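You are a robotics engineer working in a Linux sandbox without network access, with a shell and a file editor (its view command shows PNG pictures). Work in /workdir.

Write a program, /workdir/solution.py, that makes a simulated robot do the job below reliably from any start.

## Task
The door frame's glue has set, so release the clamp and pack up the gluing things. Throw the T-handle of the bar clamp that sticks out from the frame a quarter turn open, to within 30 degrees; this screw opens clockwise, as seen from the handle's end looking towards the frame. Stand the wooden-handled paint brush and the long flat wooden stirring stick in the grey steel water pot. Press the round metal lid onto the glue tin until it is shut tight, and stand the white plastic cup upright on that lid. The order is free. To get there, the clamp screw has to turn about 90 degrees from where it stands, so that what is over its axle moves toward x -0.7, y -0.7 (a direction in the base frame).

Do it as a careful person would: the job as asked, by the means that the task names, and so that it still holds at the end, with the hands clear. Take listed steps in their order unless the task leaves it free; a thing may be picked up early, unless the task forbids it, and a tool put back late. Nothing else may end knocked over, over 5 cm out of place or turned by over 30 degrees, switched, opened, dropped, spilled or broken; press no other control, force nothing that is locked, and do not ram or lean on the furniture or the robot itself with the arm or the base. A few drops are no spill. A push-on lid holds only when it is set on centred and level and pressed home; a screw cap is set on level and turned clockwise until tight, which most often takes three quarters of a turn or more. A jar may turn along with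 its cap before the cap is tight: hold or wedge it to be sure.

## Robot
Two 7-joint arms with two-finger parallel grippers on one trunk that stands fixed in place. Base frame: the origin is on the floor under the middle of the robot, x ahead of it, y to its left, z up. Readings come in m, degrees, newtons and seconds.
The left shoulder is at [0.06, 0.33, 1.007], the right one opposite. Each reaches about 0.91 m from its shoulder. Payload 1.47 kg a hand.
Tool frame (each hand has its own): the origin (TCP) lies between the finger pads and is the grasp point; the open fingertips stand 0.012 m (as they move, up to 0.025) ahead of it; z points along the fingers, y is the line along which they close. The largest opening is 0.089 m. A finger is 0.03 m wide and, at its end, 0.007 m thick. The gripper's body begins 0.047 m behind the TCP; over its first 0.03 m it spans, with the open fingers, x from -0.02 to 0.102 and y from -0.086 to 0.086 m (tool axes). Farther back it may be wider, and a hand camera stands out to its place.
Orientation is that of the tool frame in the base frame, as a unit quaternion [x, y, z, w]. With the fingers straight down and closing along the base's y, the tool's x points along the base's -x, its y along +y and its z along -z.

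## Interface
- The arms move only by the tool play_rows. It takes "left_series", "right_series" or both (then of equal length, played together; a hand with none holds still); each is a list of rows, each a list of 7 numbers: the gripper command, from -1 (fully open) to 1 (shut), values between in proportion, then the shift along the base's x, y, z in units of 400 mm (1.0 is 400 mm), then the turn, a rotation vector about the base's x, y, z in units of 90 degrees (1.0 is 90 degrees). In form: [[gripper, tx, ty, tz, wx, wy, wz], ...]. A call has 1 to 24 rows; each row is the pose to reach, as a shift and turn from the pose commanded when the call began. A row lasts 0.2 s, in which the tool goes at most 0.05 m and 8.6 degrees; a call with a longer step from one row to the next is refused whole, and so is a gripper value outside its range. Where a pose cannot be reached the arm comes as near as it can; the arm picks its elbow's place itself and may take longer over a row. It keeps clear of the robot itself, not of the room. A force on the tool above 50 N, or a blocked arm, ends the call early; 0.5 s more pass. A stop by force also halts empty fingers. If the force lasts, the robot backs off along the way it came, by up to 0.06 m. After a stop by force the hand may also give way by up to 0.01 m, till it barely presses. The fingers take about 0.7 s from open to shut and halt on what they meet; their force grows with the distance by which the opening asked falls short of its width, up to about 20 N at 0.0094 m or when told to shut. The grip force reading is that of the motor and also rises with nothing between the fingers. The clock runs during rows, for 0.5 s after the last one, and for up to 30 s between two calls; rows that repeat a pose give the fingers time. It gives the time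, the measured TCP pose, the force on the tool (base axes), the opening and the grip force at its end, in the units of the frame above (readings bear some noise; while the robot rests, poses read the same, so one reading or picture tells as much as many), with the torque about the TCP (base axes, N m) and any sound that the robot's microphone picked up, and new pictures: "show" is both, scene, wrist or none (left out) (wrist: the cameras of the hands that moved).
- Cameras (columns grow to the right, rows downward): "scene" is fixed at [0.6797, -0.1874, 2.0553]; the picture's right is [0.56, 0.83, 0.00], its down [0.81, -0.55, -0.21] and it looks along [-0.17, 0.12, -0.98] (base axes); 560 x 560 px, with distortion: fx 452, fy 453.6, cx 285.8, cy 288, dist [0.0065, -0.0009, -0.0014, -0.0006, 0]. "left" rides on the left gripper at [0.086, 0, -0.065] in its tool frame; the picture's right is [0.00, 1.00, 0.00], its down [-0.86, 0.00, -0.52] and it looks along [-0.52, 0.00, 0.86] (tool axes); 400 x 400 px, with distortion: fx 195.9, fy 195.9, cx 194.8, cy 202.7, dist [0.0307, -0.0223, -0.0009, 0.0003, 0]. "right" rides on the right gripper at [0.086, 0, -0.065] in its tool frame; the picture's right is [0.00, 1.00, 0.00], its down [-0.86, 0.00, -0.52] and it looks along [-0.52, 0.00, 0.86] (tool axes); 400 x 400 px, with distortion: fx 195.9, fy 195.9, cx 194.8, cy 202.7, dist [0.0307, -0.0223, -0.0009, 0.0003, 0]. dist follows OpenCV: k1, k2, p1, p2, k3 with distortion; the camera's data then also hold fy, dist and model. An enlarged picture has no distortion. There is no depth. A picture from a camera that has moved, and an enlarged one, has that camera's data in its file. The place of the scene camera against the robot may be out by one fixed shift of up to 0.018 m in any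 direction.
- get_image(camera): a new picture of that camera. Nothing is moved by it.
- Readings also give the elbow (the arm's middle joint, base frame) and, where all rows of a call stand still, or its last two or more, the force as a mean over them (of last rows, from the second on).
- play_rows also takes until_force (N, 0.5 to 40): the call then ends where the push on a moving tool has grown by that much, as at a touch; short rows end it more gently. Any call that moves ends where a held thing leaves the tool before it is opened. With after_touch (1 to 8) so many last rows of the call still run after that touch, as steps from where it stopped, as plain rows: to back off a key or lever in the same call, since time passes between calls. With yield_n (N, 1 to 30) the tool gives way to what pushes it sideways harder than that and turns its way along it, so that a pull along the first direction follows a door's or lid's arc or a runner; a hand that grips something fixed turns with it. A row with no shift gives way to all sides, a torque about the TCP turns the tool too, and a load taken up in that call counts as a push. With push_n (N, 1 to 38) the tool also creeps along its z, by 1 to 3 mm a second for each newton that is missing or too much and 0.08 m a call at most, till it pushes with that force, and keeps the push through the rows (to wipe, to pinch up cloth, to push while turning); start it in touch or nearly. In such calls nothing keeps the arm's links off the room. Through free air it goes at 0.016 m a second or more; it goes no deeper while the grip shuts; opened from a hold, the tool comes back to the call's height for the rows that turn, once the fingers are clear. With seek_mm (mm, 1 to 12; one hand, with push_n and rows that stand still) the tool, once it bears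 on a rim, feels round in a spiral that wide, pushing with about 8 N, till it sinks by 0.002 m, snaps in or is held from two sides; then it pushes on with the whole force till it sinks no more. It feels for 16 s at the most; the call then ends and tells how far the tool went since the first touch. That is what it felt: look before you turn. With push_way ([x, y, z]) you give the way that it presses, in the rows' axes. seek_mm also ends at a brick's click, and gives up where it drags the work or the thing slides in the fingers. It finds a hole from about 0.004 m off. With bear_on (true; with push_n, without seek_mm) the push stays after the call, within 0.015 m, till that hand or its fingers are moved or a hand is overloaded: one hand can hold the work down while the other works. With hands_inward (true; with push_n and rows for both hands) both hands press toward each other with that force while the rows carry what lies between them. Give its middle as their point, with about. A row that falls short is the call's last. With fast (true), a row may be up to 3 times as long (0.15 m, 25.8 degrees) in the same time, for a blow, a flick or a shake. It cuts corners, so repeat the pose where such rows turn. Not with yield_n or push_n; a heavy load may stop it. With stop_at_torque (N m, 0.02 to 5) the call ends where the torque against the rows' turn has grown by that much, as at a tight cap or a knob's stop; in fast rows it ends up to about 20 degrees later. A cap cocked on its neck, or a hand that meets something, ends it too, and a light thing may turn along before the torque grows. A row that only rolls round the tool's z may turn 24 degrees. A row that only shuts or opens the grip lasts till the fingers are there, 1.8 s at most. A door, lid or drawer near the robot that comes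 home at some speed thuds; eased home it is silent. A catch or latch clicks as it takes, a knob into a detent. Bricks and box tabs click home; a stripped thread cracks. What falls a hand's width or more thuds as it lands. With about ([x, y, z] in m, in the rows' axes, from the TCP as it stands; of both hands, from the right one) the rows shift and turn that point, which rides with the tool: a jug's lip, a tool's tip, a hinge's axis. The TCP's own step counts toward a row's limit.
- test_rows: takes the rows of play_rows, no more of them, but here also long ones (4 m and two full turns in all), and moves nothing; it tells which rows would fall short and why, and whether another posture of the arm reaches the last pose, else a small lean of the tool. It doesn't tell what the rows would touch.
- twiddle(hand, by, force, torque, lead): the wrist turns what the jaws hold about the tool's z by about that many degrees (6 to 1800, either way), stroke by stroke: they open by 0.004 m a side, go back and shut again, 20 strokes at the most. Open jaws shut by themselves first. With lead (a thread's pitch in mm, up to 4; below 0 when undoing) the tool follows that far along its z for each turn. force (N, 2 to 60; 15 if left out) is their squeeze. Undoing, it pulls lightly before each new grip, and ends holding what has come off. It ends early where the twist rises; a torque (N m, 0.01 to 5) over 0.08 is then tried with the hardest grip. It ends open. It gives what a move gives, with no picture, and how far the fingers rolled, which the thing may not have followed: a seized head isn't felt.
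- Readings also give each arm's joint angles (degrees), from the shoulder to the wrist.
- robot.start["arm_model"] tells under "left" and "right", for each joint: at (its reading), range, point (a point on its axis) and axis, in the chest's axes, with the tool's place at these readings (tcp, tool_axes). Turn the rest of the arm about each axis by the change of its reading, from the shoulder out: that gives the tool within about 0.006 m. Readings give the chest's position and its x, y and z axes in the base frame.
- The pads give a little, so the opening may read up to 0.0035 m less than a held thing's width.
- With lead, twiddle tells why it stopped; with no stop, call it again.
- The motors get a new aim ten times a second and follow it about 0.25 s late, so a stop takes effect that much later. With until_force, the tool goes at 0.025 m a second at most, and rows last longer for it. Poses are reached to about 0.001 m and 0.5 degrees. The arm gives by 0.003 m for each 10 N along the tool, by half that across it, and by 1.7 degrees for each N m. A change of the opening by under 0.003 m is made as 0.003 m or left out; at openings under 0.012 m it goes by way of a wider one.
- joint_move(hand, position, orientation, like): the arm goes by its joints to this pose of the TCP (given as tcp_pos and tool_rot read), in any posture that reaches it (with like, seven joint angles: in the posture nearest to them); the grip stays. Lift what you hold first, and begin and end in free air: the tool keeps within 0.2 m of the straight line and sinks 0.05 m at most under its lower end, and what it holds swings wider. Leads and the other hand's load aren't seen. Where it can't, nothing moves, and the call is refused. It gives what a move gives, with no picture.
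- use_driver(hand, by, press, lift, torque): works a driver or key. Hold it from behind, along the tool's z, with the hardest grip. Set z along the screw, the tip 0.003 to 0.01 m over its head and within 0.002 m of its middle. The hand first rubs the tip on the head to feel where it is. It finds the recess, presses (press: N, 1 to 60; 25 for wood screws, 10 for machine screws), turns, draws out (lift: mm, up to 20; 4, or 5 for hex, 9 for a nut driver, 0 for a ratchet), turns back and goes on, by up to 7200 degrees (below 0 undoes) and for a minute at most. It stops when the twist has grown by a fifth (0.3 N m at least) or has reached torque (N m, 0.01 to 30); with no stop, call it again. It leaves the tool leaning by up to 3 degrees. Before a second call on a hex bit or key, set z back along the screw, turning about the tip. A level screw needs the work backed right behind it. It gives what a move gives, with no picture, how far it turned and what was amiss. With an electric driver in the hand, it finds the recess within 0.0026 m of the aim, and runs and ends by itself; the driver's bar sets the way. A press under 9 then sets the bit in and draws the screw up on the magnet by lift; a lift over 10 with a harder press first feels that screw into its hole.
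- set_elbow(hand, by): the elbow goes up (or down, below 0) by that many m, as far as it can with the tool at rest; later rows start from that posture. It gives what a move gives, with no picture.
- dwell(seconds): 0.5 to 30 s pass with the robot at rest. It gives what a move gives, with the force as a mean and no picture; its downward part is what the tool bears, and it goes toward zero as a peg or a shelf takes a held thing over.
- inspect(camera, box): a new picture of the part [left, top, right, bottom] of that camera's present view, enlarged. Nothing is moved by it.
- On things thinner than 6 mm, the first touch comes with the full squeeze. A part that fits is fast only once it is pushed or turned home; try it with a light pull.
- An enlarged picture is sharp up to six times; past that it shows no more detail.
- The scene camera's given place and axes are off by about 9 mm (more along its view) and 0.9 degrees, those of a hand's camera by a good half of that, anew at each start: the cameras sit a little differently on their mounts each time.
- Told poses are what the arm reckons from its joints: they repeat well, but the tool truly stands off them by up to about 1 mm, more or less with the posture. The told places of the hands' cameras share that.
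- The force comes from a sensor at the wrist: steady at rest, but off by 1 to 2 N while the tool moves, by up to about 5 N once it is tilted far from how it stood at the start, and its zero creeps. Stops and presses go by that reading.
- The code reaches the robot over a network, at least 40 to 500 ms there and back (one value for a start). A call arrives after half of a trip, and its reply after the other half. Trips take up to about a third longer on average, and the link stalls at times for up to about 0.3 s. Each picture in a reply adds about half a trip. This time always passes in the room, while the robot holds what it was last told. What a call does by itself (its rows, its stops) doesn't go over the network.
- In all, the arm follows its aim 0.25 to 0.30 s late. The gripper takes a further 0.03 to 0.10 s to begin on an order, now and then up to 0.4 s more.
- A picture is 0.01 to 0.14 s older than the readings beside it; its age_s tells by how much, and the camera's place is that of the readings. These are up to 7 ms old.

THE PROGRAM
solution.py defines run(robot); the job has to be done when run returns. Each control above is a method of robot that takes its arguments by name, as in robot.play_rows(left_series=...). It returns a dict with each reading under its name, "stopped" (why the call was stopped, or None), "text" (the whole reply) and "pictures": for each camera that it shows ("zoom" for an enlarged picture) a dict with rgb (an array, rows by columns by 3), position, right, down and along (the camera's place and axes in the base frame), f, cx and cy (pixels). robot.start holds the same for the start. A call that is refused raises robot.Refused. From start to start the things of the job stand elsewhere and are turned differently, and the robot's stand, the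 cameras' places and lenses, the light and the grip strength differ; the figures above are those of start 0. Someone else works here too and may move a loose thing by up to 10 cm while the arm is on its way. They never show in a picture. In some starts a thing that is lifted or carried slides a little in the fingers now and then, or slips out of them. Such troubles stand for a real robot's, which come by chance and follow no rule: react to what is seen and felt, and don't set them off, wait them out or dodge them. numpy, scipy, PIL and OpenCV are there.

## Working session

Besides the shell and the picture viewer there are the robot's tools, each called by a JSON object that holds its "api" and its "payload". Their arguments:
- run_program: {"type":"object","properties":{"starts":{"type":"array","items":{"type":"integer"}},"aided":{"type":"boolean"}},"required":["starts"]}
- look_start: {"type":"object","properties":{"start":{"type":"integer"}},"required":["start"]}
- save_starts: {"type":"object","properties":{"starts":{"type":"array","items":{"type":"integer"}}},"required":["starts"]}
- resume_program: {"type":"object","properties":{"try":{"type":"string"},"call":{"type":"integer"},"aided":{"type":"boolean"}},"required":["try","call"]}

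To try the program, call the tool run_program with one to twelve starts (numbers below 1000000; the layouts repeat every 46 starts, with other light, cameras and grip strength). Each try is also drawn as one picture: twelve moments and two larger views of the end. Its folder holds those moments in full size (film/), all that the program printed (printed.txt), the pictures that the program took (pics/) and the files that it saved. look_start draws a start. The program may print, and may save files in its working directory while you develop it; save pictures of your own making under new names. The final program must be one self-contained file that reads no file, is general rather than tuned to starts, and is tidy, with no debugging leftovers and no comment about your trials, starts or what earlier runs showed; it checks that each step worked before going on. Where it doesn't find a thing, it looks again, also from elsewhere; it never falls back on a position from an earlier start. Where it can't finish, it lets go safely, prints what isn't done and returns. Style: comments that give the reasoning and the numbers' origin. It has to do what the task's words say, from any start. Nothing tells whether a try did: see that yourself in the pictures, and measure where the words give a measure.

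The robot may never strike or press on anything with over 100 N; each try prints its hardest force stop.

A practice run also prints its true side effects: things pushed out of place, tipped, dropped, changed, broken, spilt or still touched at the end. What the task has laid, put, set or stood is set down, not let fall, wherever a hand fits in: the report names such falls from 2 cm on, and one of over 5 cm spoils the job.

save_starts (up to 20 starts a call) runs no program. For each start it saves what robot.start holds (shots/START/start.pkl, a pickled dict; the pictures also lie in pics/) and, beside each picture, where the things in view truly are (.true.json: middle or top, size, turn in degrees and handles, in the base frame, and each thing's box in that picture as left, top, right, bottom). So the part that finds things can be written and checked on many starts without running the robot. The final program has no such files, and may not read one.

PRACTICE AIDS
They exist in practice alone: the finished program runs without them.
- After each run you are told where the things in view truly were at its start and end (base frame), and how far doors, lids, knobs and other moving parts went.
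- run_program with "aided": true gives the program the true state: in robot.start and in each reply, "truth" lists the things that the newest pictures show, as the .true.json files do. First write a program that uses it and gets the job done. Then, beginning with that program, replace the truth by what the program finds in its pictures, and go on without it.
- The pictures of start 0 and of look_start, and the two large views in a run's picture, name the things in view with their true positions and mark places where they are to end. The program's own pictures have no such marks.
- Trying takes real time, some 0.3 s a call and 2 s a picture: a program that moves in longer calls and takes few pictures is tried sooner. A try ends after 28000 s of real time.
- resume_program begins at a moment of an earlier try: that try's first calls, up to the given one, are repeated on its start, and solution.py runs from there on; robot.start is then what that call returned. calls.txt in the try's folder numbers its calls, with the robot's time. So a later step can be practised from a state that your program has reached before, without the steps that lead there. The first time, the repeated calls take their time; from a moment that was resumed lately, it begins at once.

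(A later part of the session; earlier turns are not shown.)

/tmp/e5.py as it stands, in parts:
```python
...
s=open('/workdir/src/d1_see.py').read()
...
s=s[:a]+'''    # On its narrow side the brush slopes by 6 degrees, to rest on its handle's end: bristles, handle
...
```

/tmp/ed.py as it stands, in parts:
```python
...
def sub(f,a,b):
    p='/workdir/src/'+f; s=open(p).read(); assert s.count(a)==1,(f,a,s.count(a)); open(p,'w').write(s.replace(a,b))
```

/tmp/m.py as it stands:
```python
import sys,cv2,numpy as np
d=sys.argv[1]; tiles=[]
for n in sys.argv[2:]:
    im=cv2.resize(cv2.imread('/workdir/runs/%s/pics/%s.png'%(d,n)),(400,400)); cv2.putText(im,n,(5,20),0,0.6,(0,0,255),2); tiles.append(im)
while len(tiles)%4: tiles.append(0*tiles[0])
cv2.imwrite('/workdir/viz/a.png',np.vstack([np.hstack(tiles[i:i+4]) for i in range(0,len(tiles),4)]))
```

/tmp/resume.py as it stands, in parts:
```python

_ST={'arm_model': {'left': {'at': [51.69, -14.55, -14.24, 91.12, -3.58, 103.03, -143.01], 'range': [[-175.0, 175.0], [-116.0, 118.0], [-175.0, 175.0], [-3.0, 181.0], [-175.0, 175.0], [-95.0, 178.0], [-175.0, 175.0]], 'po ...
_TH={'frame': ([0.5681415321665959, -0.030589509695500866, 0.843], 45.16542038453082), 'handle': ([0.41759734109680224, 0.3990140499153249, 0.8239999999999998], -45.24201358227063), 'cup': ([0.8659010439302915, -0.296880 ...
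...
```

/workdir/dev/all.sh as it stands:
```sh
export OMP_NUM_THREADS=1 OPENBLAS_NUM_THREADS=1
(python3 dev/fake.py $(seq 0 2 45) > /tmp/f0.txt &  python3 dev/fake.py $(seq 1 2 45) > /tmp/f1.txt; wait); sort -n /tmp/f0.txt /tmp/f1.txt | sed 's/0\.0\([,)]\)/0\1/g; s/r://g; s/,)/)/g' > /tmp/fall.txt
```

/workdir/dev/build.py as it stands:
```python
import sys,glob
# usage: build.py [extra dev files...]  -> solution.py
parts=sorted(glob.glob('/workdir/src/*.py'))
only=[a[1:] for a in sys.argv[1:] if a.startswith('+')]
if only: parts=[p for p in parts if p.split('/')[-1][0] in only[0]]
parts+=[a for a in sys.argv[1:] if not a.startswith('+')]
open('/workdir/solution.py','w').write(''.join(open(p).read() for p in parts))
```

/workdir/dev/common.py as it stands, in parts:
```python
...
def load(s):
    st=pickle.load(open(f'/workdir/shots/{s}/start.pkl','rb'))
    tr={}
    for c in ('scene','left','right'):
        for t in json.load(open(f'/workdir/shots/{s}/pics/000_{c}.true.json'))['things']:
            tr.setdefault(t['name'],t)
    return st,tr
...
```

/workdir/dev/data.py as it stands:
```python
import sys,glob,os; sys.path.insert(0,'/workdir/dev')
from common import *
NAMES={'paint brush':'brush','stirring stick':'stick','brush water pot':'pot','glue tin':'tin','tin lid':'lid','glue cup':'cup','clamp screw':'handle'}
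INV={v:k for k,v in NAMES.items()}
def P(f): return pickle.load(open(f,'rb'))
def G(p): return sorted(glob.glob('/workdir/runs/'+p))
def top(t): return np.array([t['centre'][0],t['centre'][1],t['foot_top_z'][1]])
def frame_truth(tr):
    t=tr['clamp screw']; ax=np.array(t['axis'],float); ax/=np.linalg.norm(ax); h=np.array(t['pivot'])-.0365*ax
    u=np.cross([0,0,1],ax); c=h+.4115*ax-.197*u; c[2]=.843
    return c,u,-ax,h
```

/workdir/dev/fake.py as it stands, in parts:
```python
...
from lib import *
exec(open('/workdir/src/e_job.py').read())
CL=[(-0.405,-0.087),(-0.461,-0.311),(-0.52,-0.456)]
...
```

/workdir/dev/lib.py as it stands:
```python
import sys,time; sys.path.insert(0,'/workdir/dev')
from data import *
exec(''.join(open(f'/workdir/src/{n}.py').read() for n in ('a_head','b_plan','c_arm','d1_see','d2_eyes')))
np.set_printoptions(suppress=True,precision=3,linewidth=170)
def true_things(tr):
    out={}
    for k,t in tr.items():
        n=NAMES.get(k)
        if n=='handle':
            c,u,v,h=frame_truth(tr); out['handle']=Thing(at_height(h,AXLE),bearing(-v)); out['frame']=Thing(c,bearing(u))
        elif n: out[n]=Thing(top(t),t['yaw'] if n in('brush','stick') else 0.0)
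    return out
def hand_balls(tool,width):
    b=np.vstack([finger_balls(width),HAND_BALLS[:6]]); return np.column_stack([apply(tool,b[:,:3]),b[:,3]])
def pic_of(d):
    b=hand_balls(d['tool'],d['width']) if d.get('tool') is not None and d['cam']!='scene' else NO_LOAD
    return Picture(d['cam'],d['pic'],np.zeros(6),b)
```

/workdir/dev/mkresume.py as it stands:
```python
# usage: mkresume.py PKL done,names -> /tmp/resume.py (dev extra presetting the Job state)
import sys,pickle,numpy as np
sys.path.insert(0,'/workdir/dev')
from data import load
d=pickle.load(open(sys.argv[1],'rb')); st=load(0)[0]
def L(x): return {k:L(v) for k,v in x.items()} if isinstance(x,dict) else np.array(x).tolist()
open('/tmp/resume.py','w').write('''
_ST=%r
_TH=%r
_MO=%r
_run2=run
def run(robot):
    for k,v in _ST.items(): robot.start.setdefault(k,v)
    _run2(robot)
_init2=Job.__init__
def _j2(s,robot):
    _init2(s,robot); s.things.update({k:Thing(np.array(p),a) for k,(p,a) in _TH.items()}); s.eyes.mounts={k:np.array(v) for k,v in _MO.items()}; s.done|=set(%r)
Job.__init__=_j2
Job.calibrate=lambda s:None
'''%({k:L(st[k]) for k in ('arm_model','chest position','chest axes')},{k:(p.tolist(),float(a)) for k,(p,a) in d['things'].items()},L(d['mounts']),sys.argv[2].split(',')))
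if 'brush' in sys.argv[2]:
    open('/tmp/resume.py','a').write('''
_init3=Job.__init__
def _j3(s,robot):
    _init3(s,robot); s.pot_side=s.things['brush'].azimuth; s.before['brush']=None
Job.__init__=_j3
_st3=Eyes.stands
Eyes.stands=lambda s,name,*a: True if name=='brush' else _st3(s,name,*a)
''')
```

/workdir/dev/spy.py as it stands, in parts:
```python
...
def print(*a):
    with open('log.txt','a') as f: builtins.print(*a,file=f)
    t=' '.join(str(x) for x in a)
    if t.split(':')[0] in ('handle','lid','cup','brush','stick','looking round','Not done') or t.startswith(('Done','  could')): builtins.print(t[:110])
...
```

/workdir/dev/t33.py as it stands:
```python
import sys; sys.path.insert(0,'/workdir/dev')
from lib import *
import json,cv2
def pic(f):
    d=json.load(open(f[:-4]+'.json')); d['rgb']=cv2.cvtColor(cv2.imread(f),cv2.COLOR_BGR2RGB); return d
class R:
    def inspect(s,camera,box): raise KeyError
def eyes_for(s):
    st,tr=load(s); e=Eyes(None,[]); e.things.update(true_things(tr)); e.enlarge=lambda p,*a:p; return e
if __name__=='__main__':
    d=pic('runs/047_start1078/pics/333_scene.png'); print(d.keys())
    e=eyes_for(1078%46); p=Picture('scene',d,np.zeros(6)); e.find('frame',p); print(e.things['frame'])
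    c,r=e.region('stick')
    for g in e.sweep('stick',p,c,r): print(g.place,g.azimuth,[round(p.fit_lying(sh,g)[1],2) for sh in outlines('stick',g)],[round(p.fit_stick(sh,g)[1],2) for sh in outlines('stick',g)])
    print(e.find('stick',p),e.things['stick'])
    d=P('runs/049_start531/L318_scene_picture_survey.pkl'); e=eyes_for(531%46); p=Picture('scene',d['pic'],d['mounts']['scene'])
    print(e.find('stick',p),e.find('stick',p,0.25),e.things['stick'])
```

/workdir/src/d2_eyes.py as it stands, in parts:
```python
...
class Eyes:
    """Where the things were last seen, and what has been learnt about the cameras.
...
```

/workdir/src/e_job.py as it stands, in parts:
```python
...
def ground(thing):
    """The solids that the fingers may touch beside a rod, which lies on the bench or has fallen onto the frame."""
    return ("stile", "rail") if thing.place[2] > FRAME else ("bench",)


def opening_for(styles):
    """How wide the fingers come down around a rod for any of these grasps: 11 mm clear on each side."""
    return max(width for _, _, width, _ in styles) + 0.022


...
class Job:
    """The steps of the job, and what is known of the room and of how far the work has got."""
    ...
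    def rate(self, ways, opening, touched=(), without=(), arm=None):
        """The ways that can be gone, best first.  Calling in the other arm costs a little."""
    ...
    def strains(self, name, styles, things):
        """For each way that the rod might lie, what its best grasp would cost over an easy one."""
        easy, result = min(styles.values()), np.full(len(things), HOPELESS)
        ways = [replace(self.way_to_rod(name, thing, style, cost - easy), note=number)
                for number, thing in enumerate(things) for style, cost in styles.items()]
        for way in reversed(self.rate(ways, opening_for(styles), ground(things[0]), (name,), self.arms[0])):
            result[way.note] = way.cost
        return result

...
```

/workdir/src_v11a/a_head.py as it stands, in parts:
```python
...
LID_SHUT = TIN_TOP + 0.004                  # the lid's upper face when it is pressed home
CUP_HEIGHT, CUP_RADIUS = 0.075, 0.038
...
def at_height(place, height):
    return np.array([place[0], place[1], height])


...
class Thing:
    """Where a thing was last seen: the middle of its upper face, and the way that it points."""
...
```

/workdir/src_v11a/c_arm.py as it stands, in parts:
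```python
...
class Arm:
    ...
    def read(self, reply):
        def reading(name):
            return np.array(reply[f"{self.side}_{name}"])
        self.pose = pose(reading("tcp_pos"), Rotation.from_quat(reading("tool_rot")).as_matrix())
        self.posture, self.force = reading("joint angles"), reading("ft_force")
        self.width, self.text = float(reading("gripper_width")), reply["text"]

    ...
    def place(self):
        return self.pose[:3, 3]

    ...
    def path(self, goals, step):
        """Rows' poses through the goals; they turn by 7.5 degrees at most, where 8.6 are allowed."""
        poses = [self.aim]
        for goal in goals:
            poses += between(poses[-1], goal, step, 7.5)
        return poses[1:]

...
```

```bash
cd /workdir; python3 - <<'E'
exec(open('/tmp/ed.py').read())
sub('e_job.py','''        for way in reversed(self.rate(ways, opening_for(styles), ground(things[0]), (name,), self.arms[0])):''',
'''        touched = {solid for thing in things for solid in ground(thing)}
        for way in reversed(self.rate(ways, opening_for(styles), touched, (name,), self.arms[0])):''')
E
python3 dev/t33.py 2>&1 | tail -4 | cut -c1-200; grep -n "get_image\|joint_move" runs/047_start1078/calls.txt | sed -n '/^2[89][0-9]/p;/^3[01][0-9]/p' | tr '\n' ';'; cat runs/047_start1078/printed.txt | cut -c1-200; ls runs/047_start1078
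```

```text
    print(e.find('stick',p),e.find('stick',p,0.25),e.things['stick'])
                            ~~~~~~^^^^^^^^^^^^^^^^
  File "<string>", line 955, in find
TypeError: cannot unpack non-iterable float object
280:280 320.2 s joint_move;282:282 320.3 s get_image;284:284 321.7 s get_image;292:292 331.5 s get_image;299:299 343.6 s joint_move;300:300 345.5 s joint_move;301:301 345.5 s get_image;310:310 351.0 s joint_move;311:311 353.7 s joint_move;312:312 353.7 s get_image;316:316 356.1 s joint_move;317:317 356.1 s get_image;stick: right arm: stopped in row 22 (right hand): the held thing left the tool; the commanded pose is now the measured one
Not done: stand the stick in the pot.
calls.txt
film
film.png
pics
printed.txt
solution.py
```

```bash
cd /workdir; sed -i "s/e.find('stick',p,0.25)/e.find('stick',p,(e.region('stick')[0]+0.55*e.things['frame'].along,0.3))/" dev/t33.py; python3 dev/t33.py 2>&1 | tail -2 | cut -c1-200; cat > dev/x_preset.py <<'E'
_ST=__ST__
_run2=run
def run(robot):
    for k,v in _ST.items(): robot.start.setdefault(k,v)
    _run2(robot)
_init2=Job.__init__
def _j2(s,robot):
    _init2(s,robot); s.things.update({k:Thing(np.array(p),a) for k,(p,a) in __TH__.items()}); s.done|={'handle','lid','cup','brush'}
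    s.pot_side=s.things['brush'].azimuth; s.before['brush']=None
Job.__init__=_j2
_st3=Eyes.stands
Eyes.stands=lambda s,name,*a: True if name=='brush' else _st3(s,name,*a)
E
python3 - <<'E'
import sys; sys.path.insert(0,'/workdir/dev')
from lib import *
st,tr=load(1078%46); t=true_things(tr)
def L(x): return {k:L(v) for k,v in x.items()} if isinstance(x,dict) else np.array(x).tolist()
th={k:(v.place.tolist(),float(v.azimuth)) for k,v in t.items()}
th['lid']=(at_height(t['tin'].place,LID_SHUT).tolist(),0.0); th['cup']=(at_height(t['tin'].place,LID_SHUT+CUP_HEIGHT).tolist(),0.0)
th['brush']=(t['pot'].place.tolist(),60.0); del th['frame']; del th['handle']
print(th)
open('/tmp/resume.py','w').write(open('dev/x_preset.py').read().replace('__ST__',repr({k:L(st[k]) for k in ('arm_model','chest position','chest axes')})).replace('__TH__',repr(th)))
E
python3 dev/build.py dev/spy.py /tmp/resume.py; tail -25 dev/spy.py | head -5; tail -12 dev/spy.py
```

```text
0.999435083706403 Thing(place=array([ 0.884, -0.13 ,  0.851]), azimuth=np.float64(146.71811335206345), state='')
0.71126519329539 0.9789873229549695 Thing(place=array([ 0.734, -0.801,  0.808]), azimuth=np.float64(110.18581522255695), state='')
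{'brush': ([0.407, -0.303, 0.895], 60.0), 'pot': ([0.407, -0.303, 0.895], 0.0), 'tin': ([0.544, -0.189, 0.938], 0.0), 'stick': ([0.757, -0.304, 0.808], 135.0), 'cup': ([0.544, -0.189, 1.017], 0.0), 'lid': ([0.544, -0.189, 0.942], 0.0)}
_sv=Job.survey
def _v(s): _sv(s); print('survey',sorted(s.done),sorted(s.unseen))
Job.survey=_v
_dr=Job.drag
def _d(s,name,*a): print('stroke',name); return _dr(s,name,*a)
_cb=Job.calibrate
def _k(s):
    _cb(s); print('survey hidden',[(h.centre[:2].round(3),np.round(h.halves,3),h.top) for h in s.hidden_clutter])
Job.calibrate=_k
_init=Job.__init__
def _j(s,robot): _init(s,robot); robot.job=s
Job.__init__=_j
_run=run
def run(robot):
    try: _run(Spy(robot))
    except Exception:
        import traceback; print(traceback.format_exc()); raise
```

{"api": "resume_program", "payload": {"try": "047_start1078", "call": 300, "aided": true}}

```text
start 1078: the program ran to its end; ended at 543 s after 248 calls; force stops 0; side effects: none; picture: runs/050_start1078/film.png
truly, at the start (base frame, m): clamp screw middle [0.495, 0.322, 0.824], turned to -0.0 degrees (shut -5400.0, open 1980.0); paint brush middle [0.625, -0.414, 0.808], turned 172.0 degrees; brush water pot middle [0.407, -0.303, 0.847], turned -6.0 degrees; glue tin middle [0.544, -0.189, 0.869], turned -137.0 degrees; stirring stick middle [0.757, -0.304, 0.804], turned 135.0 degrees; glue cup middle [0.848, -0.28, 0.838], turned -2.0 degrees; tin lid middle [0.665, -0.085, 0.847], turned 45.0 degrees; tape measure middle [0.354, -0.396, 0.833], turned 85.0 degrees
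truly, at the end (base frame, m): clamp screw middle [0.496, 0.321, 0.824], turned to 88.7 degrees (shut -5400.0, open 1980.0); paint brush middle [0.408, -0.321, 0.912], turned 92.0 degrees; brush water pot middle [0.407, -0.302, 0.847], turned -10.0 degrees; glue tin middle [0.544, -0.189, 0.869], turned -136.0 degrees; stirring stick middle [0.408, -0.309, 0.953], turned -103.0 degrees; glue cup middle [0.544, -0.187, 0.98], turned -2.0 degrees; tin lid middle [0.544, -0.189, 0.938], turned 44.0 degrees
truly, parts that move: clamp screw turns from -5400 (shut) to 1980 (open) degrees: -0 at the start, -0 to 88.7 on the way, 88.7 at the end; clamp jaw slides from -60 (shut) to 22 (open) mm: -0 at the start, -0 to 1 on the way, 1 at the end
Done, but not seen to hold at the end: open the clamp.
```

```bash
cd /workdir; grep -v "scene \(cup\|pot\)\|handle not seen\|begin side  right None" runs/050_start1078/log.txt | tail -32 | cut -c1-170; python3 dev/mkresume.py runs/049_start531/L318_scene_picture_survey.pkl handle,lid,cup,brush; python3 dev/build.py dev/spy.py /tmp/resume.py; sed -n 315,320p runs/049_start531/calls.txt
```

```text
    #73 right cup err -0.8 1.6 0.0 az 0.0 s 0.66
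    #76 right pot err -2.4 -0.7 0.0 az 0.0 s 0.77
    #77 right frame err 7.5 4.2 0.0 az -0.2 s 0.58 WRONG
    #119 scene stick err -8.4 -2.4 -14.0 az -0.3 s 1.00 WRONG
survey ['brush', 'cup', 'handle', 'lid'] ['handle']
survey hidden []
    begin side  right (-1, -0.07, 0.02, 45) 2.35 off 0
    #123 right stick err -8.5 -1.2 -14.0 az -179.7 s 0.99 WRONG
    #125 right stick err -8.5 -0.5 -14.0 az -179.8 s 1.00 WRONG
    held stick same prior [ 0.8434 -0.1279  0.9634] new [ 0.8434 -0.1279  0.9634] true [0.836, -0.123, 0.964] w 0.008
  #137(136) MOVED stirring stick [ 0.656 -0.318  1.086] -> [ 0.594 -0.316  1.127] rel [0.037 0.    0.063] -> [0.034 0.    0.065] tilt 131 yaw 153.0 w 0.008
    begin side  right 75.0 0.93 off 9
    held stick same prior [ 0.4231 -0.2391  1.1008] new [ 0.4231 -0.2391  1.1008] true [0.423, -0.242, 1.109] w 0.008
    held stick same prior [ 0.4114 -0.2928  1.0351] new [ 0.4114 -0.2928  1.0351] true [0.411, -0.296, 1.043] w 0.008
    held stick same prior [ 0.4226 -0.2403  1.1013] new [ 0.4226 -0.2403  1.1013] true [0.422, -0.243, 1.11] w 0.008
    begin side  right 75.0 0.5 off 10
    held stick same prior [ 0.4235 -0.2401  1.1017] new [ 0.4235 -0.2401  1.1017] true [0.423, -0.243, 1.11] w 0.008
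  #173(172) MOVED paint brush [ 0.409 -0.325  0.908] -> [ 0.409 -0.33   0.909] rel [0.15  0.007 0.205] -> [0.115 0.009 0.183] tilt 67 yaw 97.0 w 0.008
  #173(172) MOVED brush water pot [ 0.407 -0.303  0.847] -> [ 0.407 -0.306  0.849] rel [ 0.208 -0.001  0.233] -> [0.174 0.001 0.21 ] tilt 3 yaw -6.0 w 0.008
    held stick same prior [ 0.4077 -0.3011  1.041 ] new [ 0.4077 -0.3011  1.041 ] true [0.407, -0.304, 1.047] w 0.008
  #180(179) MOVED paint brush [ 0.409 -0.33   0.909] -> [ 0.409 -0.325  0.908] rel [0.115 0.009 0.183] -> [0.125 0.007 0.26 ] tilt 69 yaw 97.0 w 0.008
  #180(179) MOVED brush water pot [ 0.407 -0.306  0.849] -> [ 0.407 -0.303  0.847] rel [0.174 0.001 0.21 ] -> [ 0.183 -0.001  0.288] tilt 0 yaw -6.0 w 0.008
    held stick same prior [ 0.4214 -0.2496  1.1009] new [ 0.4214 -0.2496  1.1009] true [0.421, -0.252, 1.105] w 0.008
    begin side  right 75.0 0.51 off 11
    held stick same prior [ 0.4235 -0.2398  1.1013] new [ 0.4235 -0.2398  1.1013] true [0.423, -0.242, 1.105] w 0.008
  #197(196) MOVED paint brush [ 0.409 -0.326  0.908] -> [ 0.408 -0.321  0.912] rel [0.07  0.006 0.161] -> [0.04  0.002 0.129] tilt 78 yaw 92.0 w 0.008
  #197(196) MOVED brush water pot [ 0.407 -0.305  0.847] -> [ 0.407 -0.302  0.847] rel [ 0.126 -0.002  0.191] -> [ 0.098 -0.004  0.162] tilt 0 yaw -10.0 w 0.008
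    held stick same prior [ 0.4167 -0.278   0.9518] new [ 0.4167 -0.278   0.9518] true [0.416, -0.28, 0.956] w 0.008
  #205(204) MOVED stirring stick [ 0.412 -0.296  0.957] -> [ 0.408 -0.309  0.953] rel [ 0.037 -0.     0.068] -> [ 0.029 -0.001  0.08 ] tilt 91 yaw -103.0 w 0.0448
    stands stick True
survey ['brush', 'cup', 'handle', 'lid', 'stick'] ['handle']
Done, but not seen to hold at the end: open the clamp.
315 401.7 s play_rows
316 404.1 s joint_move
317 406.6 s joint_move
318 406.7 s get_image
319 407.0 s inspect
320 408.2 s inspect
```

{"api": "resume_program", "payload": {"try": "049_start531", "call": 317, "aided": true}}

```text
start 531: the program ran to its end; ended at 505 s after 72 calls; force stops 0; side effects: none; picture: runs/051_start531/film.png
truly, at the start (base frame, m): clamp screw middle [0.577, -0.172, 0.824], turned to -0.0 degrees (shut -5400.0, open 1980.0); paint brush middle [0.059, -0.739, 0.808], turned 57.0 degrees; brush water pot middle [0.067, -0.54, 0.847], turned -13.0 degrees; glue tin middle [0.257, -0.633, 0.869], turned 8.0 degrees; stirring stick middle [0.263, -0.915, 0.804], turned 65.0 degrees; glue cup middle [0.412, -0.854, 0.838], turned 1.0 degrees; tin lid middle [0.41, -0.58, 0.847], turned 0.0 degrees
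truly, at the end (base frame, m): clamp screw middle [0.577, -0.173, 0.824], turned to 89.5 degrees (shut -5400.0, open 1980.0); paint brush middle [0.046, -0.545, 0.908], turned 12.0 degrees; brush water pot middle [0.067, -0.54, 0.847], turned -14.0 degrees; glue tin middle [0.257, -0.633, 0.869], turned 8.0 degrees; stirring stick middle [0.059, -0.579, 0.943], turned -122.0 degrees; glue cup middle [0.258, -0.633, 0.98], turned 1.0 degrees; tin lid middle [0.257, -0.633, 0.938], turned -20.0 degrees; tape measure middle [-0.03, -0.58, 0.833], turned 40.0 degrees; red pencil middle [-0.083, -0.787, 0.803], turned 70.0 degrees; cotton rag middle [-0.248, -0.638, 0.801], its own corners [[-0.346, -0.774, 0.801], [-0.113, -0.727, 0.802], [-0.153, -0.511, 0.801], [-0.386, -0.556, 0.801]], 100% lying open
truly, parts that move: clamp screw turns from -5400 (shut) to 1980 (open) degrees: -0 at the start, -0 to 89.5 on the way, 89.5 at the end; clamp jaw slides from -60 (shut) to 22 (open) mm: -0 at the start, -0 to 1 on the way, 1 at the end
```

```bash
cd /workdir; python3 dev/build.py; awk 'length>120{print FILENAME": "FNR": "length}' solution.py; python3 -m pyflakes solution.py 2>&1 | head; timeout 570 bash dev/all.sh; grep -c " ok " /tmp/fall.txt; grep -v " ok " /tmp/fall.txt | cut -c1-200
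```

```text
python3.13: No module named pyflakes
46
```

```bash
cd /workdir; rm -rf src_v11; cp -r src src_v11; cp solution.py solution_v11.py; diff solution_v10.py solution.py | grep -c '^[<>]'; grep -n -i "debug\|trial\|try 0\|start [0-9]\|truth\|open(" solution.py | head; grep -n "print(" solution.py
```

```text
130
2046:            print(f"  could not put it back: {trouble}")
2068:            print(f"{name}: {trouble}")
2073:            print(f"{name}: while drawing back: {trouble}")
2104:            print(f"Not done: {step}.")
2106:            print(f"Done, but not seen to hold at the end: {step}.")
```

{"api": "run_program", "payload": {"starts": [1083,1084,1085,1086,1087,1088,1089,1090,1091,1092,1093,1094]}}

```text
start 1083: the program ran to its end; ended at 388 s after 311 calls; force stops 0; side effects: none; picture: runs/052_start1083/film.png
truly, at the start (base frame, m): clamp screw middle [0.577, -0.172, 0.824], turned to -0.0 degrees (shut -5400.0, open 1980.0); paint brush middle [0.059, -0.739, 0.808], turned 57.0 degrees; brush water pot middle [0.067, -0.54, 0.847], turned -13.0 degrees; glue tin middle [0.257, -0.633, 0.869], turned 8.0 degrees; stirring stick middle [0.263, -0.915, 0.804], turned 65.0 degrees; glue cup middle [0.412, -0.854, 0.838], turned 1.0 degrees; tin lid middle [0.41, -0.58, 0.847], turned 0.0 degrees
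truly, at the end (base frame, m): clamp screw middle [0.577, -0.173, 0.824], turned to 88.8 degrees (shut -5400.0, open 1980.0); brush water pot middle [0.067, -0.54, 0.847], turned -13.0 degrees; glue tin middle [0.257, -0.633, 0.869], turned 8.0 degrees; glue cup middle [0.257, -0.634, 0.98], turned 1.0 degrees; tin lid middle [0.257, -0.633, 0.938], turned -19.0 degrees; packing block middle [0.247, -1.214, 0.82], turned 27.0 degrees
truly, parts that move: clamp screw turns from -5400 (shut) to 1980 (open) degrees: -0 at the start, -0 to 88.8 on the way, 88.8 at the end; clamp jaw slides from -60 (shut) to 22 (open) mm: -0 at the start, -0 to 1 on the way, 1 at the end
Done, but not seen to hold at the end: stand the stick in the pot.

start 1084: the program ran to its end; ended at 350 s after 272 calls; force stops 0; side effects: none; picture: runs/052_start1084/film.png
truly, at the start (base frame, m): clamp screw middle [0.495, 0.322, 0.824], turned to -0.0 degrees (shut -5400.0, open 1980.0); paint brush middle [0.539, -0.533, 0.808], turned -34.0 degrees; brush water pot middle [0.397, -0.285, 0.847], turned -60.0 degrees; glue tin middle [0.545, -0.158, 0.869], turned -125.0 degrees; stirring stick middle [0.827, -0.455, 0.804], turned -177.0 degrees; glue cup middle [0.769, -0.241, 0.838], turned -106.0 degrees; tin lid middle [0.665, -0.085, 0.847], turned 45.0 degrees; tape measure middle [0.354, -0.396, 0.833], turned 85.0 degrees; clamp jaw middle [0.678, 0.137, 0.784], slid to -0.0 (shut -0.06, open 0.022)
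truly, at the end (base frame, m): clamp screw middle [0.496, 0.321, 0.824], turned to 89.8 degrees (shut -5400.0, open 1980.0); paint brush middle [0.382, -0.272, 0.909], turned -42.0 degrees; brush water pot middle [0.397, -0.285, 0.847], turned -60.0 degrees; glue tin middle [0.545, -0.158, 0.869], turned -125.0 degrees; stirring stick middle [0.385, -0.27, 0.949], turned 134.0 degrees; glue cup middle [0.546, -0.158, 0.98], turned -106.0 degrees; tin lid middle [0.545, -0.158, 0.938], turned 46.0 degrees
truly, parts that move: clamp screw turns from -5400 (shut) to 1980 (open) degrees: -0 at the start, -0 to 89.8 on the way, 89.8 at the end; clamp jaw slides from -60 (shut) to 22 (open) mm: -0 at the start, -0 to 1 on the way, 1 at the end

start 1085: the program ran to its end; ended at 398 s after 294 calls; force stops 0; side effects: none; picture: runs/052_start1085/film.png
truly, at the start (base frame, m): clamp screw middle [0.53, 0.286, 0.824], turned to -0.0 degrees (shut -5400.0, open 1980.0); paint brush middle [0.663, -0.453, 0.808], turned 151.0 degrees; brush water pot middle [0.489, -0.343, 0.847], turned 28.0 degrees; glue tin middle [0.573, -0.248, 0.869], turned 45.0 degrees; stirring stick middle [0.823, -0.388, 0.804], turned -42.0 degrees; glue cup middle [0.831, -0.238, 0.838], turned -1.0 degrees; tin lid middle [0.7, -0.12, 0.847], turned 45.0 degrees; tape measure middle [0.389, -0.431, 0.833], turned 85.0 degrees
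truly, at the end (base frame, m): clamp screw middle [0.531, 0.286, 0.824], turned to 87.4 degrees (shut -5400.0, open 1980.0); paint brush middle [0.483, -0.323, 0.908], turned -75.0 degrees; brush water pot middle [0.489, -0.343, 0.847], turned 28.0 degrees; glue tin middle [0.573, -0.248, 0.869], turned 45.0 degrees; stirring stick middle [0.487, -0.322, 0.948], turned -82.0 degrees; glue cup middle [0.574, -0.249, 0.98], turned -2.0 degrees; tin lid middle [0.573, -0.248, 0.938], turned 45.0 degrees
truly, parts that move: clamp screw turns from -5400 (shut) to 1980 (open) degrees: -0 at the start, -0 to 87.4 on the way, 87.4 at the end; clamp jaw slides from -60 (shut) to 22 (open) mm: -0 at the start, -0 to 1 on the way, 1 at the end

start 1086: the program ran to its end; ended at 478 s after 321 calls; force stops 0; side effects: none; picture: runs/052_start1086/film.png
truly, at the start (base frame, m): clamp screw middle [0.495, 0.322, 0.824], turned to -0.0 degrees (shut -5400.0, open 1980.0); paint brush middle [0.548, -0.421, 0.808], turned 63.0 degrees; brush water pot middle [0.46, -0.311, 0.847], turned -114.0 degrees; glue tin middle [0.575, -0.192, 0.869], turned -60.0 degrees; stirring stick middle [0.831, -0.483, 0.804], turned -99.0 degrees; glue cup middle [0.815, -0.19, 0.838], turned 65.0 degrees; tin lid middle [0.665, -0.085, 0.847], turned 45.0 degrees; tape measure middle [0.354, -0.396, 0.833], turned 85.0 degrees; clamp jaw middle [0.678, 0.137, 0.784], slid to -0.0 (shut -0.06, open 0.022)
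truly, at the end (base frame, m): clamp screw middle [0.496, 0.321, 0.824], turned to 90.2 degrees (shut -5400.0, open 1980.0); paint brush middle [0.464, -0.292, 0.909], turned -102.0 degrees; brush water pot middle [0.46, -0.311, 0.847], turned -114.0 degrees; glue tin middle [0.575, -0.192, 0.869], turned -60.0 degrees; stirring stick middle [0.428, -0.289, 0.944], turned 122.0 degrees; glue cup middle [0.575, -0.192, 0.98], turned 66.0 degrees; tin lid middle [0.575, -0.192, 0.938], turned 45.0 degrees
truly, parts that move: clamp screw turns from -5400 (shut) to 1980 (open) degrees: -0 at the start, -0 to 90.2 on the way, 90.2 at the end; clamp jaw slides from -60 (shut) to 22 (open) mm: -0 at the start, -0 to 1 on the way, 1 at the end
brush: the stick has been moved

start 1087: the program ran to its end; ended at 381 s after 289 calls; force stops 0; side effects: none; picture: runs/052_start1087/film.png
truly, at the start (base frame, m): clamp screw middle [0.495, 0.322, 0.824], turned to -0.0 degrees (shut -5400.0, open 1980.0); paint brush middle [0.654, -0.48, 0.808], turned -160.0 degrees; brush water pot middle [0.544, -0.412, 0.847], turned 53.0 degrees; glue tin middle [0.546, -0.17, 0.869], turned 153.0 degrees; stirring stick middle [0.757, -0.304, 0.804], turned 135.0 degrees; glue cup middle [0.897, -0.301, 0.838], turned 159.0 degrees; tin lid middle [0.665, -0.085, 0.847], turned 45.0 degrees; tape measure middle [0.354, -0.396, 0.833], turned 85.0 degrees; clamp jaw middle [0.678, 0.137, 0.784], slid to -0.0 (shut -0.06, open 0.022)
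truly, at the end (base frame, m): clamp screw middle [0.496, 0.321, 0.824], turned to 88.4 degrees (shut -5400.0, open 1980.0); paint brush middle [0.548, -0.39, 0.908], turned -101.0 degrees; brush water pot middle [0.544, -0.411, 0.847], turned 54.0 degrees; glue tin middle [0.546, -0.169, 0.869], turned 154.0 degrees; stirring stick middle [0.512, -0.388, 0.943], turned 125.0 degrees; glue cup middle [0.548, -0.168, 0.98], turned 158.0 degrees; tin lid middle [0.546, -0.169, 0.938], turned 48.0 degrees
truly, parts that move: clamp screw turns from -5400 (shut) to 1980 (open) degrees: -0 at the start, -0 to 88.4 on the way, 88.4 at the end; clamp jaw slides from -60 (shut) to 22 (open) mm: -0 at the start, -0 to 1 on the way, 1 at the end
brush: right arm: stopped in row 6 (right hand): the held thing left the tool; the commanded pose is now the measured one

start 1088: the program ran to its end; ended at 373 s after 308 calls; force stops 0; side effects: none; picture: runs/052_start1088/film.png
truly, at the start (base frame, m): clamp screw middle [0.46, 0.286, 0.824], turned to -0.0 degrees (shut -5400.0, open 1980.0); paint brush middle [0.482, -0.362, 0.808], turned 43.0 degrees; brush water pot middle [0.528, -0.5, 0.847], turned -38.0 degrees; glue tin middle [0.482, -0.175, 0.869], turned 33.0 degrees; stirring stick middle [0.777, -0.449, 0.804], turned 157.0 degrees; glue cup middle [0.735, -0.191, 0.838], turned -159.0 degrees; tin lid middle [0.629, -0.12, 0.847], turned 45.0 degrees; tape measure middle [0.318, -0.431, 0.833], turned 85.0 degrees
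truly, at the end (base frame, m): clamp screw middle [0.46, 0.286, 0.824], turned to 89.9 degrees (shut -5400.0, open 1980.0); paint brush middle [0.537, -0.519, 0.908], turned 116.0 degrees; brush water pot middle [0.528, -0.5, 0.847], turned -38.0 degrees; glue tin middle [0.482, -0.175, 0.869], turned 33.0 degrees; stirring stick middle [0.569, -0.498, 0.943], turned -17.0 degrees; glue cup middle [0.482, -0.174, 0.98], turned -159.0 degrees; tin lid middle [0.482, -0.175, 0.938], turned 44.0 degrees; cotton rag middle [0.204, -0.627, 0.801], its own corners [[0.231, -0.792, 0.801], [0.364, -0.595, 0.801], [0.182, -0.469, 0.801], [0.049, -0.666, 0.801]], 100% lying open
truly, parts that move: clamp screw turns from -5400 (shut) to 1980 (open) degrees: -0 at the start, -0 to 89.9 on the way, 89.9 at the end; clamp jaw slides from -60 (shut) to 22 (open) mm: -0 at the start, -0 to 1 on the way, 1 at the end
brush: right arm: stopped in row 5 (right hand): the held thing left the tool; the commanded pose is now the measured one

start 1089: the program ran to its end; ended at 408 s after 315 calls; force stops 0; side effects: none; picture: runs/052_start1089/film.png
truly, at the start (base frame, m): clamp screw middle [0.495, 0.322, 0.824], turned to -0.0 degrees (shut -5400.0, open 1980.0); paint brush middle [0.641, -0.311, 0.808], turned 76.0 degrees; brush water pot middle [0.452, -0.366, 0.847], turned 130.0 degrees; glue tin middle [0.543, -0.164, 0.869], turned 125.0 degrees; stirring stick middle [0.821, -0.483, 0.804], turned 94.0 degrees; glue cup middle [0.843, -0.212, 0.838], turned -140.0 degrees; tin lid middle [0.665, -0.085, 0.847], turned 45.0 degrees; tape measure middle [0.354, -0.396, 0.833], turned 85.0 degrees
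truly, at the end (base frame, m): clamp screw middle [0.496, 0.321, 0.824], turned to 89.8 degrees (shut -5400.0, open 1980.0); paint brush middle [0.448, -0.346, 0.908], turned -76.0 degrees; brush water pot middle [0.452, -0.366, 0.847], turned 130.0 degrees; glue tin middle [0.543, -0.164, 0.869], turned 125.0 degrees; stirring stick middle [0.442, -0.349, 0.948], turned 111.0 degrees; glue cup middle [0.545, -0.163, 0.98], turned -140.0 degrees; tin lid middle [0.543, -0.164, 0.938], turned 40.0 degrees
truly, parts that move: clamp screw turns from -5400 (shut) to 1980 (open) degrees: -0 at the start, -0 to 89.8 on the way, 89.8 at the end; clamp jaw slides from -60 (shut) to 22 (open) mm: -0 at the start, -0 to 1 on the way, 1 at the end

start 1090: the program ran to its end; ended at 349 s after 281 calls; force stops 0; side effects: none; picture: runs/052_start1090/film.png
truly, at the start (base frame, m): clamp screw middle [0.495, 0.322, 0.824], turned to -0.0 degrees (shut -5400.0, open 1980.0); paint brush middle [0.503, -0.173, 0.808], turned -1.0 degrees; brush water pot middle [0.514, -0.418, 0.847], turned -96.0 degrees; glue tin middle [0.65, -0.284, 0.869], turned -121.0 degrees; stirring stick middle [0.813, -0.444, 0.804], turned -69.0 degrees; glue cup middle [0.812, -0.192, 0.838], turned 78.0 degrees; tin lid middle [0.665, -0.085, 0.847], turned 45.0 degrees; tape measure middle [0.354, -0.396, 0.833], turned 85.0 degrees
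truly, at the end (base frame, m): clamp screw middle [0.496, 0.321, 0.824], turned to 90.6 degrees (shut -5400.0, open 1980.0); paint brush middle [0.529, -0.405, 0.909], turned -140.0 degrees; brush water pot middle [0.514, -0.418, 0.847], turned -96.0 degrees; glue tin middle [0.65, -0.283, 0.869], turned -121.0 degrees; stirring stick middle [0.529, -0.405, 0.948], turned -138.0 degrees; glue cup middle [0.651, -0.284, 0.98], turned 78.0 degrees; tin lid middle [0.65, -0.283, 0.938], turned 44.0 degrees
truly, parts that move: clamp screw turns from -5400 (shut) to 1980 (open) degrees: -0 at the start, -0 to 90.6 on the way, 90.6 at the end; clamp jaw slides from -60 (shut) to 22 (open) mm: -0 at the start, -0 to 1 on the way, 1 at the end

start 1091: the program ran to its end; ended at 346 s after 273 calls; force stops 0; side effects: none; picture: runs/052_start1091/film.png
truly, at the start (base frame, m): clamp screw middle [0.495, 0.322, 0.824], turned to -0.0 degrees (shut -5400.0, open 1980.0); paint brush middle [0.658, -0.401, 0.808], turned -73.0 degrees; brush water pot middle [0.498, -0.46, 0.847], turned 178.0 degrees; glue tin middle [0.478, -0.173, 0.869], turned 146.0 degrees; stirring stick middle [0.735, -0.287, 0.804], turned 125.0 degrees; glue cup middle [0.87, -0.284, 0.838], turned -42.0 degrees; tin lid middle [0.665, -0.085, 0.847], turned 45.0 degrees; tape measure middle [0.354, -0.396, 0.833], turned 85.0 degrees
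truly, at the end (base frame, m): clamp screw middle [0.496, 0.321, 0.824], turned to 88.9 degrees (shut -5400.0, open 1980.0); paint brush middle [0.511, -0.478, 0.908], turned 126.0 degrees; brush water pot middle [0.499, -0.461, 0.847], turned 178.0 degrees; glue tin middle [0.478, -0.172, 0.869], turned 146.0 degrees; stirring stick middle [0.514, -0.473, 0.948], turned -50.0 degrees; glue cup middle [0.479, -0.172, 0.98], turned -42.0 degrees; tin lid middle [0.478, -0.172, 0.938], turned 56.0 degrees
truly, parts that move: clamp screw turns from -5400 (shut) to 1980 (open) degrees: -0 at the start, -0 to 88.9 on the way, 88.9 at the end; clamp jaw slides from -60 (shut) to 22 (open) mm: -0 at the start, -0 to 1 on the way, 1 at the end

start 1092: the program ran to its end; ended at 351 s after 306 calls; force stops 0; side effects: none; picture: runs/052_start1092/film.png
truly, at the start (base frame, m): clamp screw middle [0.577, -0.172, 0.824], turned to -0.0 degrees (shut -5400.0, open 1980.0); paint brush middle [0.15, -0.71, 0.808], turned 90.0 degrees; brush water pot middle [0.067, -0.778, 0.847], turned 80.0 degrees; glue tin middle [0.279, -0.587, 0.869], turned 5.0 degrees; stirring stick middle [0.278, -0.929, 0.804], turned 34.0 degrees; glue cup middle [0.437, -0.722, 0.838], turned 38.0 degrees; tin lid middle [0.41, -0.58, 0.847], turned 0.0 degrees
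truly, at the end (base frame, m): clamp screw middle [0.577, -0.173, 0.824], turned to 89.1 degrees (shut -5400.0, open 1980.0); paint brush middle [0.045, -0.779, 0.908], turned 3.0 degrees; brush water pot middle [0.066, -0.778, 0.847], turned 80.0 degrees; glue tin middle [0.279, -0.587, 0.869], turned 5.0 degrees; stirring stick middle [0.052, -0.816, 0.943], turned -131.0 degrees; glue cup middle [0.28, -0.588, 0.98], turned 39.0 degrees; tin lid middle [0.279, -0.587, 0.938], turned -21.0 degrees; tape measure middle [-0.03, -0.58, 0.833], turned 40.0 degrees; red pencil middle [-0.083, -0.787, 0.803], turned 70.0 degrees; cotton rag middle [-0.248, -0.638, 0.801], its own corners [[-0.347, -0.773, 0.801], [-0.113, -0.729, 0.801], [-0.153, -0.511, 0.801], [-0.386, -0.555, 0.801]], 100% lying open
truly, parts that move: clamp screw turns from -5400 (shut) to 1980 (open) degrees: -0 at the start, -0 to 89.1 on the way, 89.1 at the end; clamp jaw slides from -60 (shut) to 22 (open) mm: -0 at the start, -0 to 1 on the way, 1 at the end

start 1093: the program ran to its end; ended at 433 s after 290 calls; force stops 0; side effects: none; picture: runs/052_start1093/film.png
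truly, at the start (base frame, m): clamp screw middle [0.46, 0.286, 0.824], turned to -0.0 degrees (shut -5400.0, open 1980.0); paint brush middle [0.597, -0.43, 0.808], turned 84.0 degrees; brush water pot middle [0.367, -0.31, 0.847], turned -106.0 degrees; glue tin middle [0.504, -0.213, 0.869], turned 50.0 degrees; stirring stick middle [0.721, -0.34, 0.804], turned 135.0 degrees; glue cup middle [0.821, -0.305, 0.838], turned 135.0 degrees; tin lid middle [0.629, -0.12, 0.847], turned 45.0 degrees; clamp jaw middle [0.643, 0.101, 0.784], slid to -0.0 (shut -0.06, open 0.022); tape measure middle [0.318, -0.431, 0.833], turned 85.0 degrees
truly, at the end (base frame, m): clamp screw middle [0.46, 0.286, 0.824], turned to 88.8 degrees (shut -5400.0, open 1980.0); paint brush middle [0.355, -0.293, 0.908], turned -56.0 degrees; brush water pot middle [0.367, -0.31, 0.847], turned -106.0 degrees; glue tin middle [0.504, -0.213, 0.869], turned 50.0 degrees; stirring stick middle [0.349, -0.3, 0.948], turned 134.0 degrees; glue cup middle [0.505, -0.213, 0.98], turned 134.0 degrees; tin lid middle [0.504, -0.213, 0.938], turned 45.0 degrees; cotton rag middle [0.204, -0.627, 0.801], its own corners [[0.231, -0.792, 0.801], [0.364, -0.595, 0.801], [0.182, -0.469, 0.801], [0.049, -0.666, 0.801]], 100% lying open
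truly, parts that move: clamp screw turns from -5400 (shut) to 1980 (open) degrees: -0 at the start, -0 to 88.8 on the way, 88.8 at the end; clamp jaw slides from -60 (shut) to 22 (open) mm: -0 at the start, -0 to 1 on the way, 1 at the end
brush: right arm: stopped in row 5 (right hand): the held thing left the tool; the commanded pose is now the measured one

start 1094: the program ran to its end; ended at 408 s after 293 calls; force stops 0; side effects: none; picture: runs/052_start1094/film.png
truly, at the start (base frame, m): clamp screw middle [0.495, 0.322, 0.824], turned to -0.0 degrees (shut -5400.0, open 1980.0); paint brush middle [0.626, -0.296, 0.808], turned 25.0 degrees; brush water pot middle [0.513, -0.505, 0.847], turned -29.0 degrees; glue tin middle [0.486, -0.166, 0.869], turned -32.0 degrees; stirring stick middle [0.831, -0.366, 0.804], turned 92.0 degrees; glue cup middle [0.774, -0.154, 0.838], turned 63.0 degrees; tin lid middle [0.665, -0.085, 0.847], turned 45.0 degrees; tape measure middle [0.354, -0.396, 0.833], turned 85.0 degrees
truly, at the end (base frame, m): clamp screw middle [0.496, 0.321, 0.824], turned to 89.2 degrees (shut -5400.0, open 1980.0); paint brush middle [0.517, -0.526, 0.908], turned 99.0 degrees; brush water pot middle [0.513, -0.505, 0.847], turned -29.0 degrees; glue tin middle [0.486, -0.166, 0.869], turned -32.0 degrees; stirring stick middle [0.517, -0.526, 0.948], turned 101.0 degrees; glue cup middle [0.485, -0.167, 0.98], turned 68.0 degrees; tin lid middle [0.486, -0.166, 0.938], turned 46.0 degrees
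truly, parts that move: clamp screw turns from -5400 (shut) to 1980 (open) degrees: -0 at the start, -0 to 89.2 on the way, 89.2 at the end; clamp jaw slides from -60 (shut) to 22 (open) mm: -0 at the start, -0 to 1 on the way, 1 at the end
brush: the stick has been moved
```

View /workdir/runs/052_start1083/film.png

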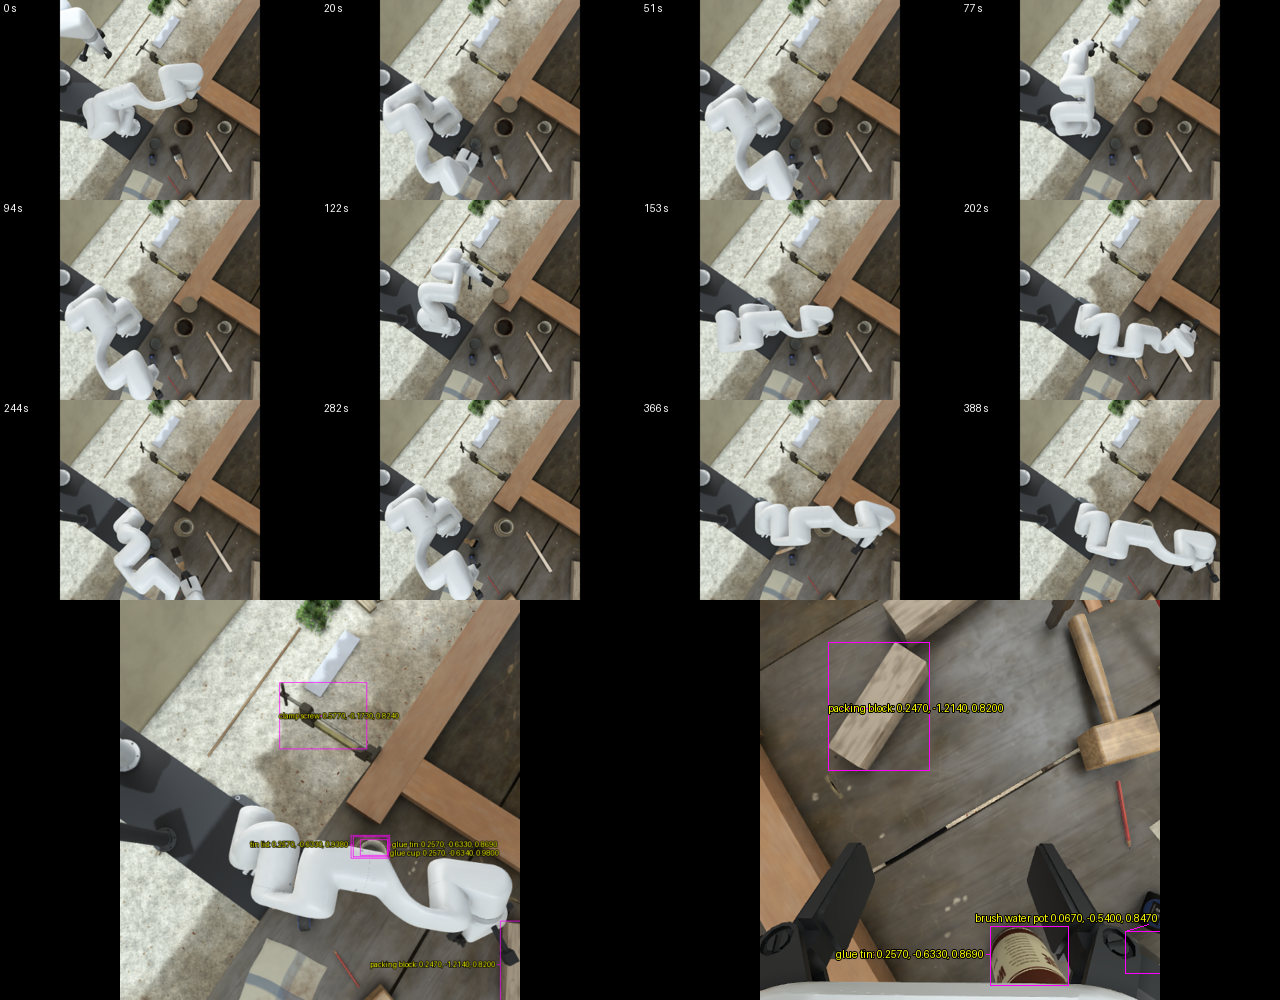

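```bash
cd /workdir; ls runs/052_start1083/pics/*.png | tail -52 | xargs -n1 basename | tr '\n' ' '; ls runs/052_start1083/film; cat dev/ends.py
```

```text
244_scene.png 245_zoom.png 246_zoom.png 247_zoom.png 248_zoom.png 249_zoom.png 255_right.png 257_right.png 266_right.png 279_scene.png 280_zoom.png 281_right.png 285_right.png 286_scene.png 287_zoom.png 288_zoom.png 289_zoom.png 296_scene.png 297_zoom.png 298_zoom.png 299_zoom.png 300_zoom.png 301_zoom.png 302_zoom.png 303_zoom.png 304_zoom.png 305_zoom.png 306_zoom.png 311_right.png 312_zoom.png 313_zoom.png 314_zoom.png 317_right.png 318_zoom.png 319_zoom.png 320_zoom.png 322_right.png 323_zoom.png 324_zoom.png 325_zoom.png 327_right.png 328_zoom.png 329_zoom.png 330_zoom.png 334_right.png 335_zoom.png 336_zoom.png 337_zoom.png 340_right.png 341_zoom.png 342_zoom.png 343_zoom.png 00_0s.png
01_20s.png
02_51s.png
03_77s.png
04_94s.png
05_122s.png
06_153s.png
07_202s.png
08_244s.png
09_282s.png
10_366s.png
11_388s.png
# montage of the last zoomed scene pictures (cup on tin, pot) of unaided tries: ends.py PREFIX
import sys,glob,json,cv2,numpy as np
tiles=[]
for d in sorted(glob.glob('/workdir/runs/%s_*'%sys.argv[1])):
    im=cv2.imread(sorted(glob.glob(d+'/film/*.png'))[-1])
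    im=cv2.resize(im,(400,400),interpolation=cv2.INTER_AREA); cv2.putText(im,d.split('start')[1],(5,20),0,0.7,(0,0,255),2); tiles.append(im)
while len(tiles)%4: tiles.append(0*tiles[0])
cv2.imwrite('/workdir/viz/a.png',np.vstack([np.hstack(tiles[i:i+4]) for i in range(0,len(tiles),4)]))
```

```bash
cd /workdir; python3 /tmp/m.py 052_start1083 244_scene 296_scene 285_right 297_zoom 298_zoom 299_zoom 300_zoom 301_zoom 311_right 317_right 322_right 327_right
```

```text
(no output)
```

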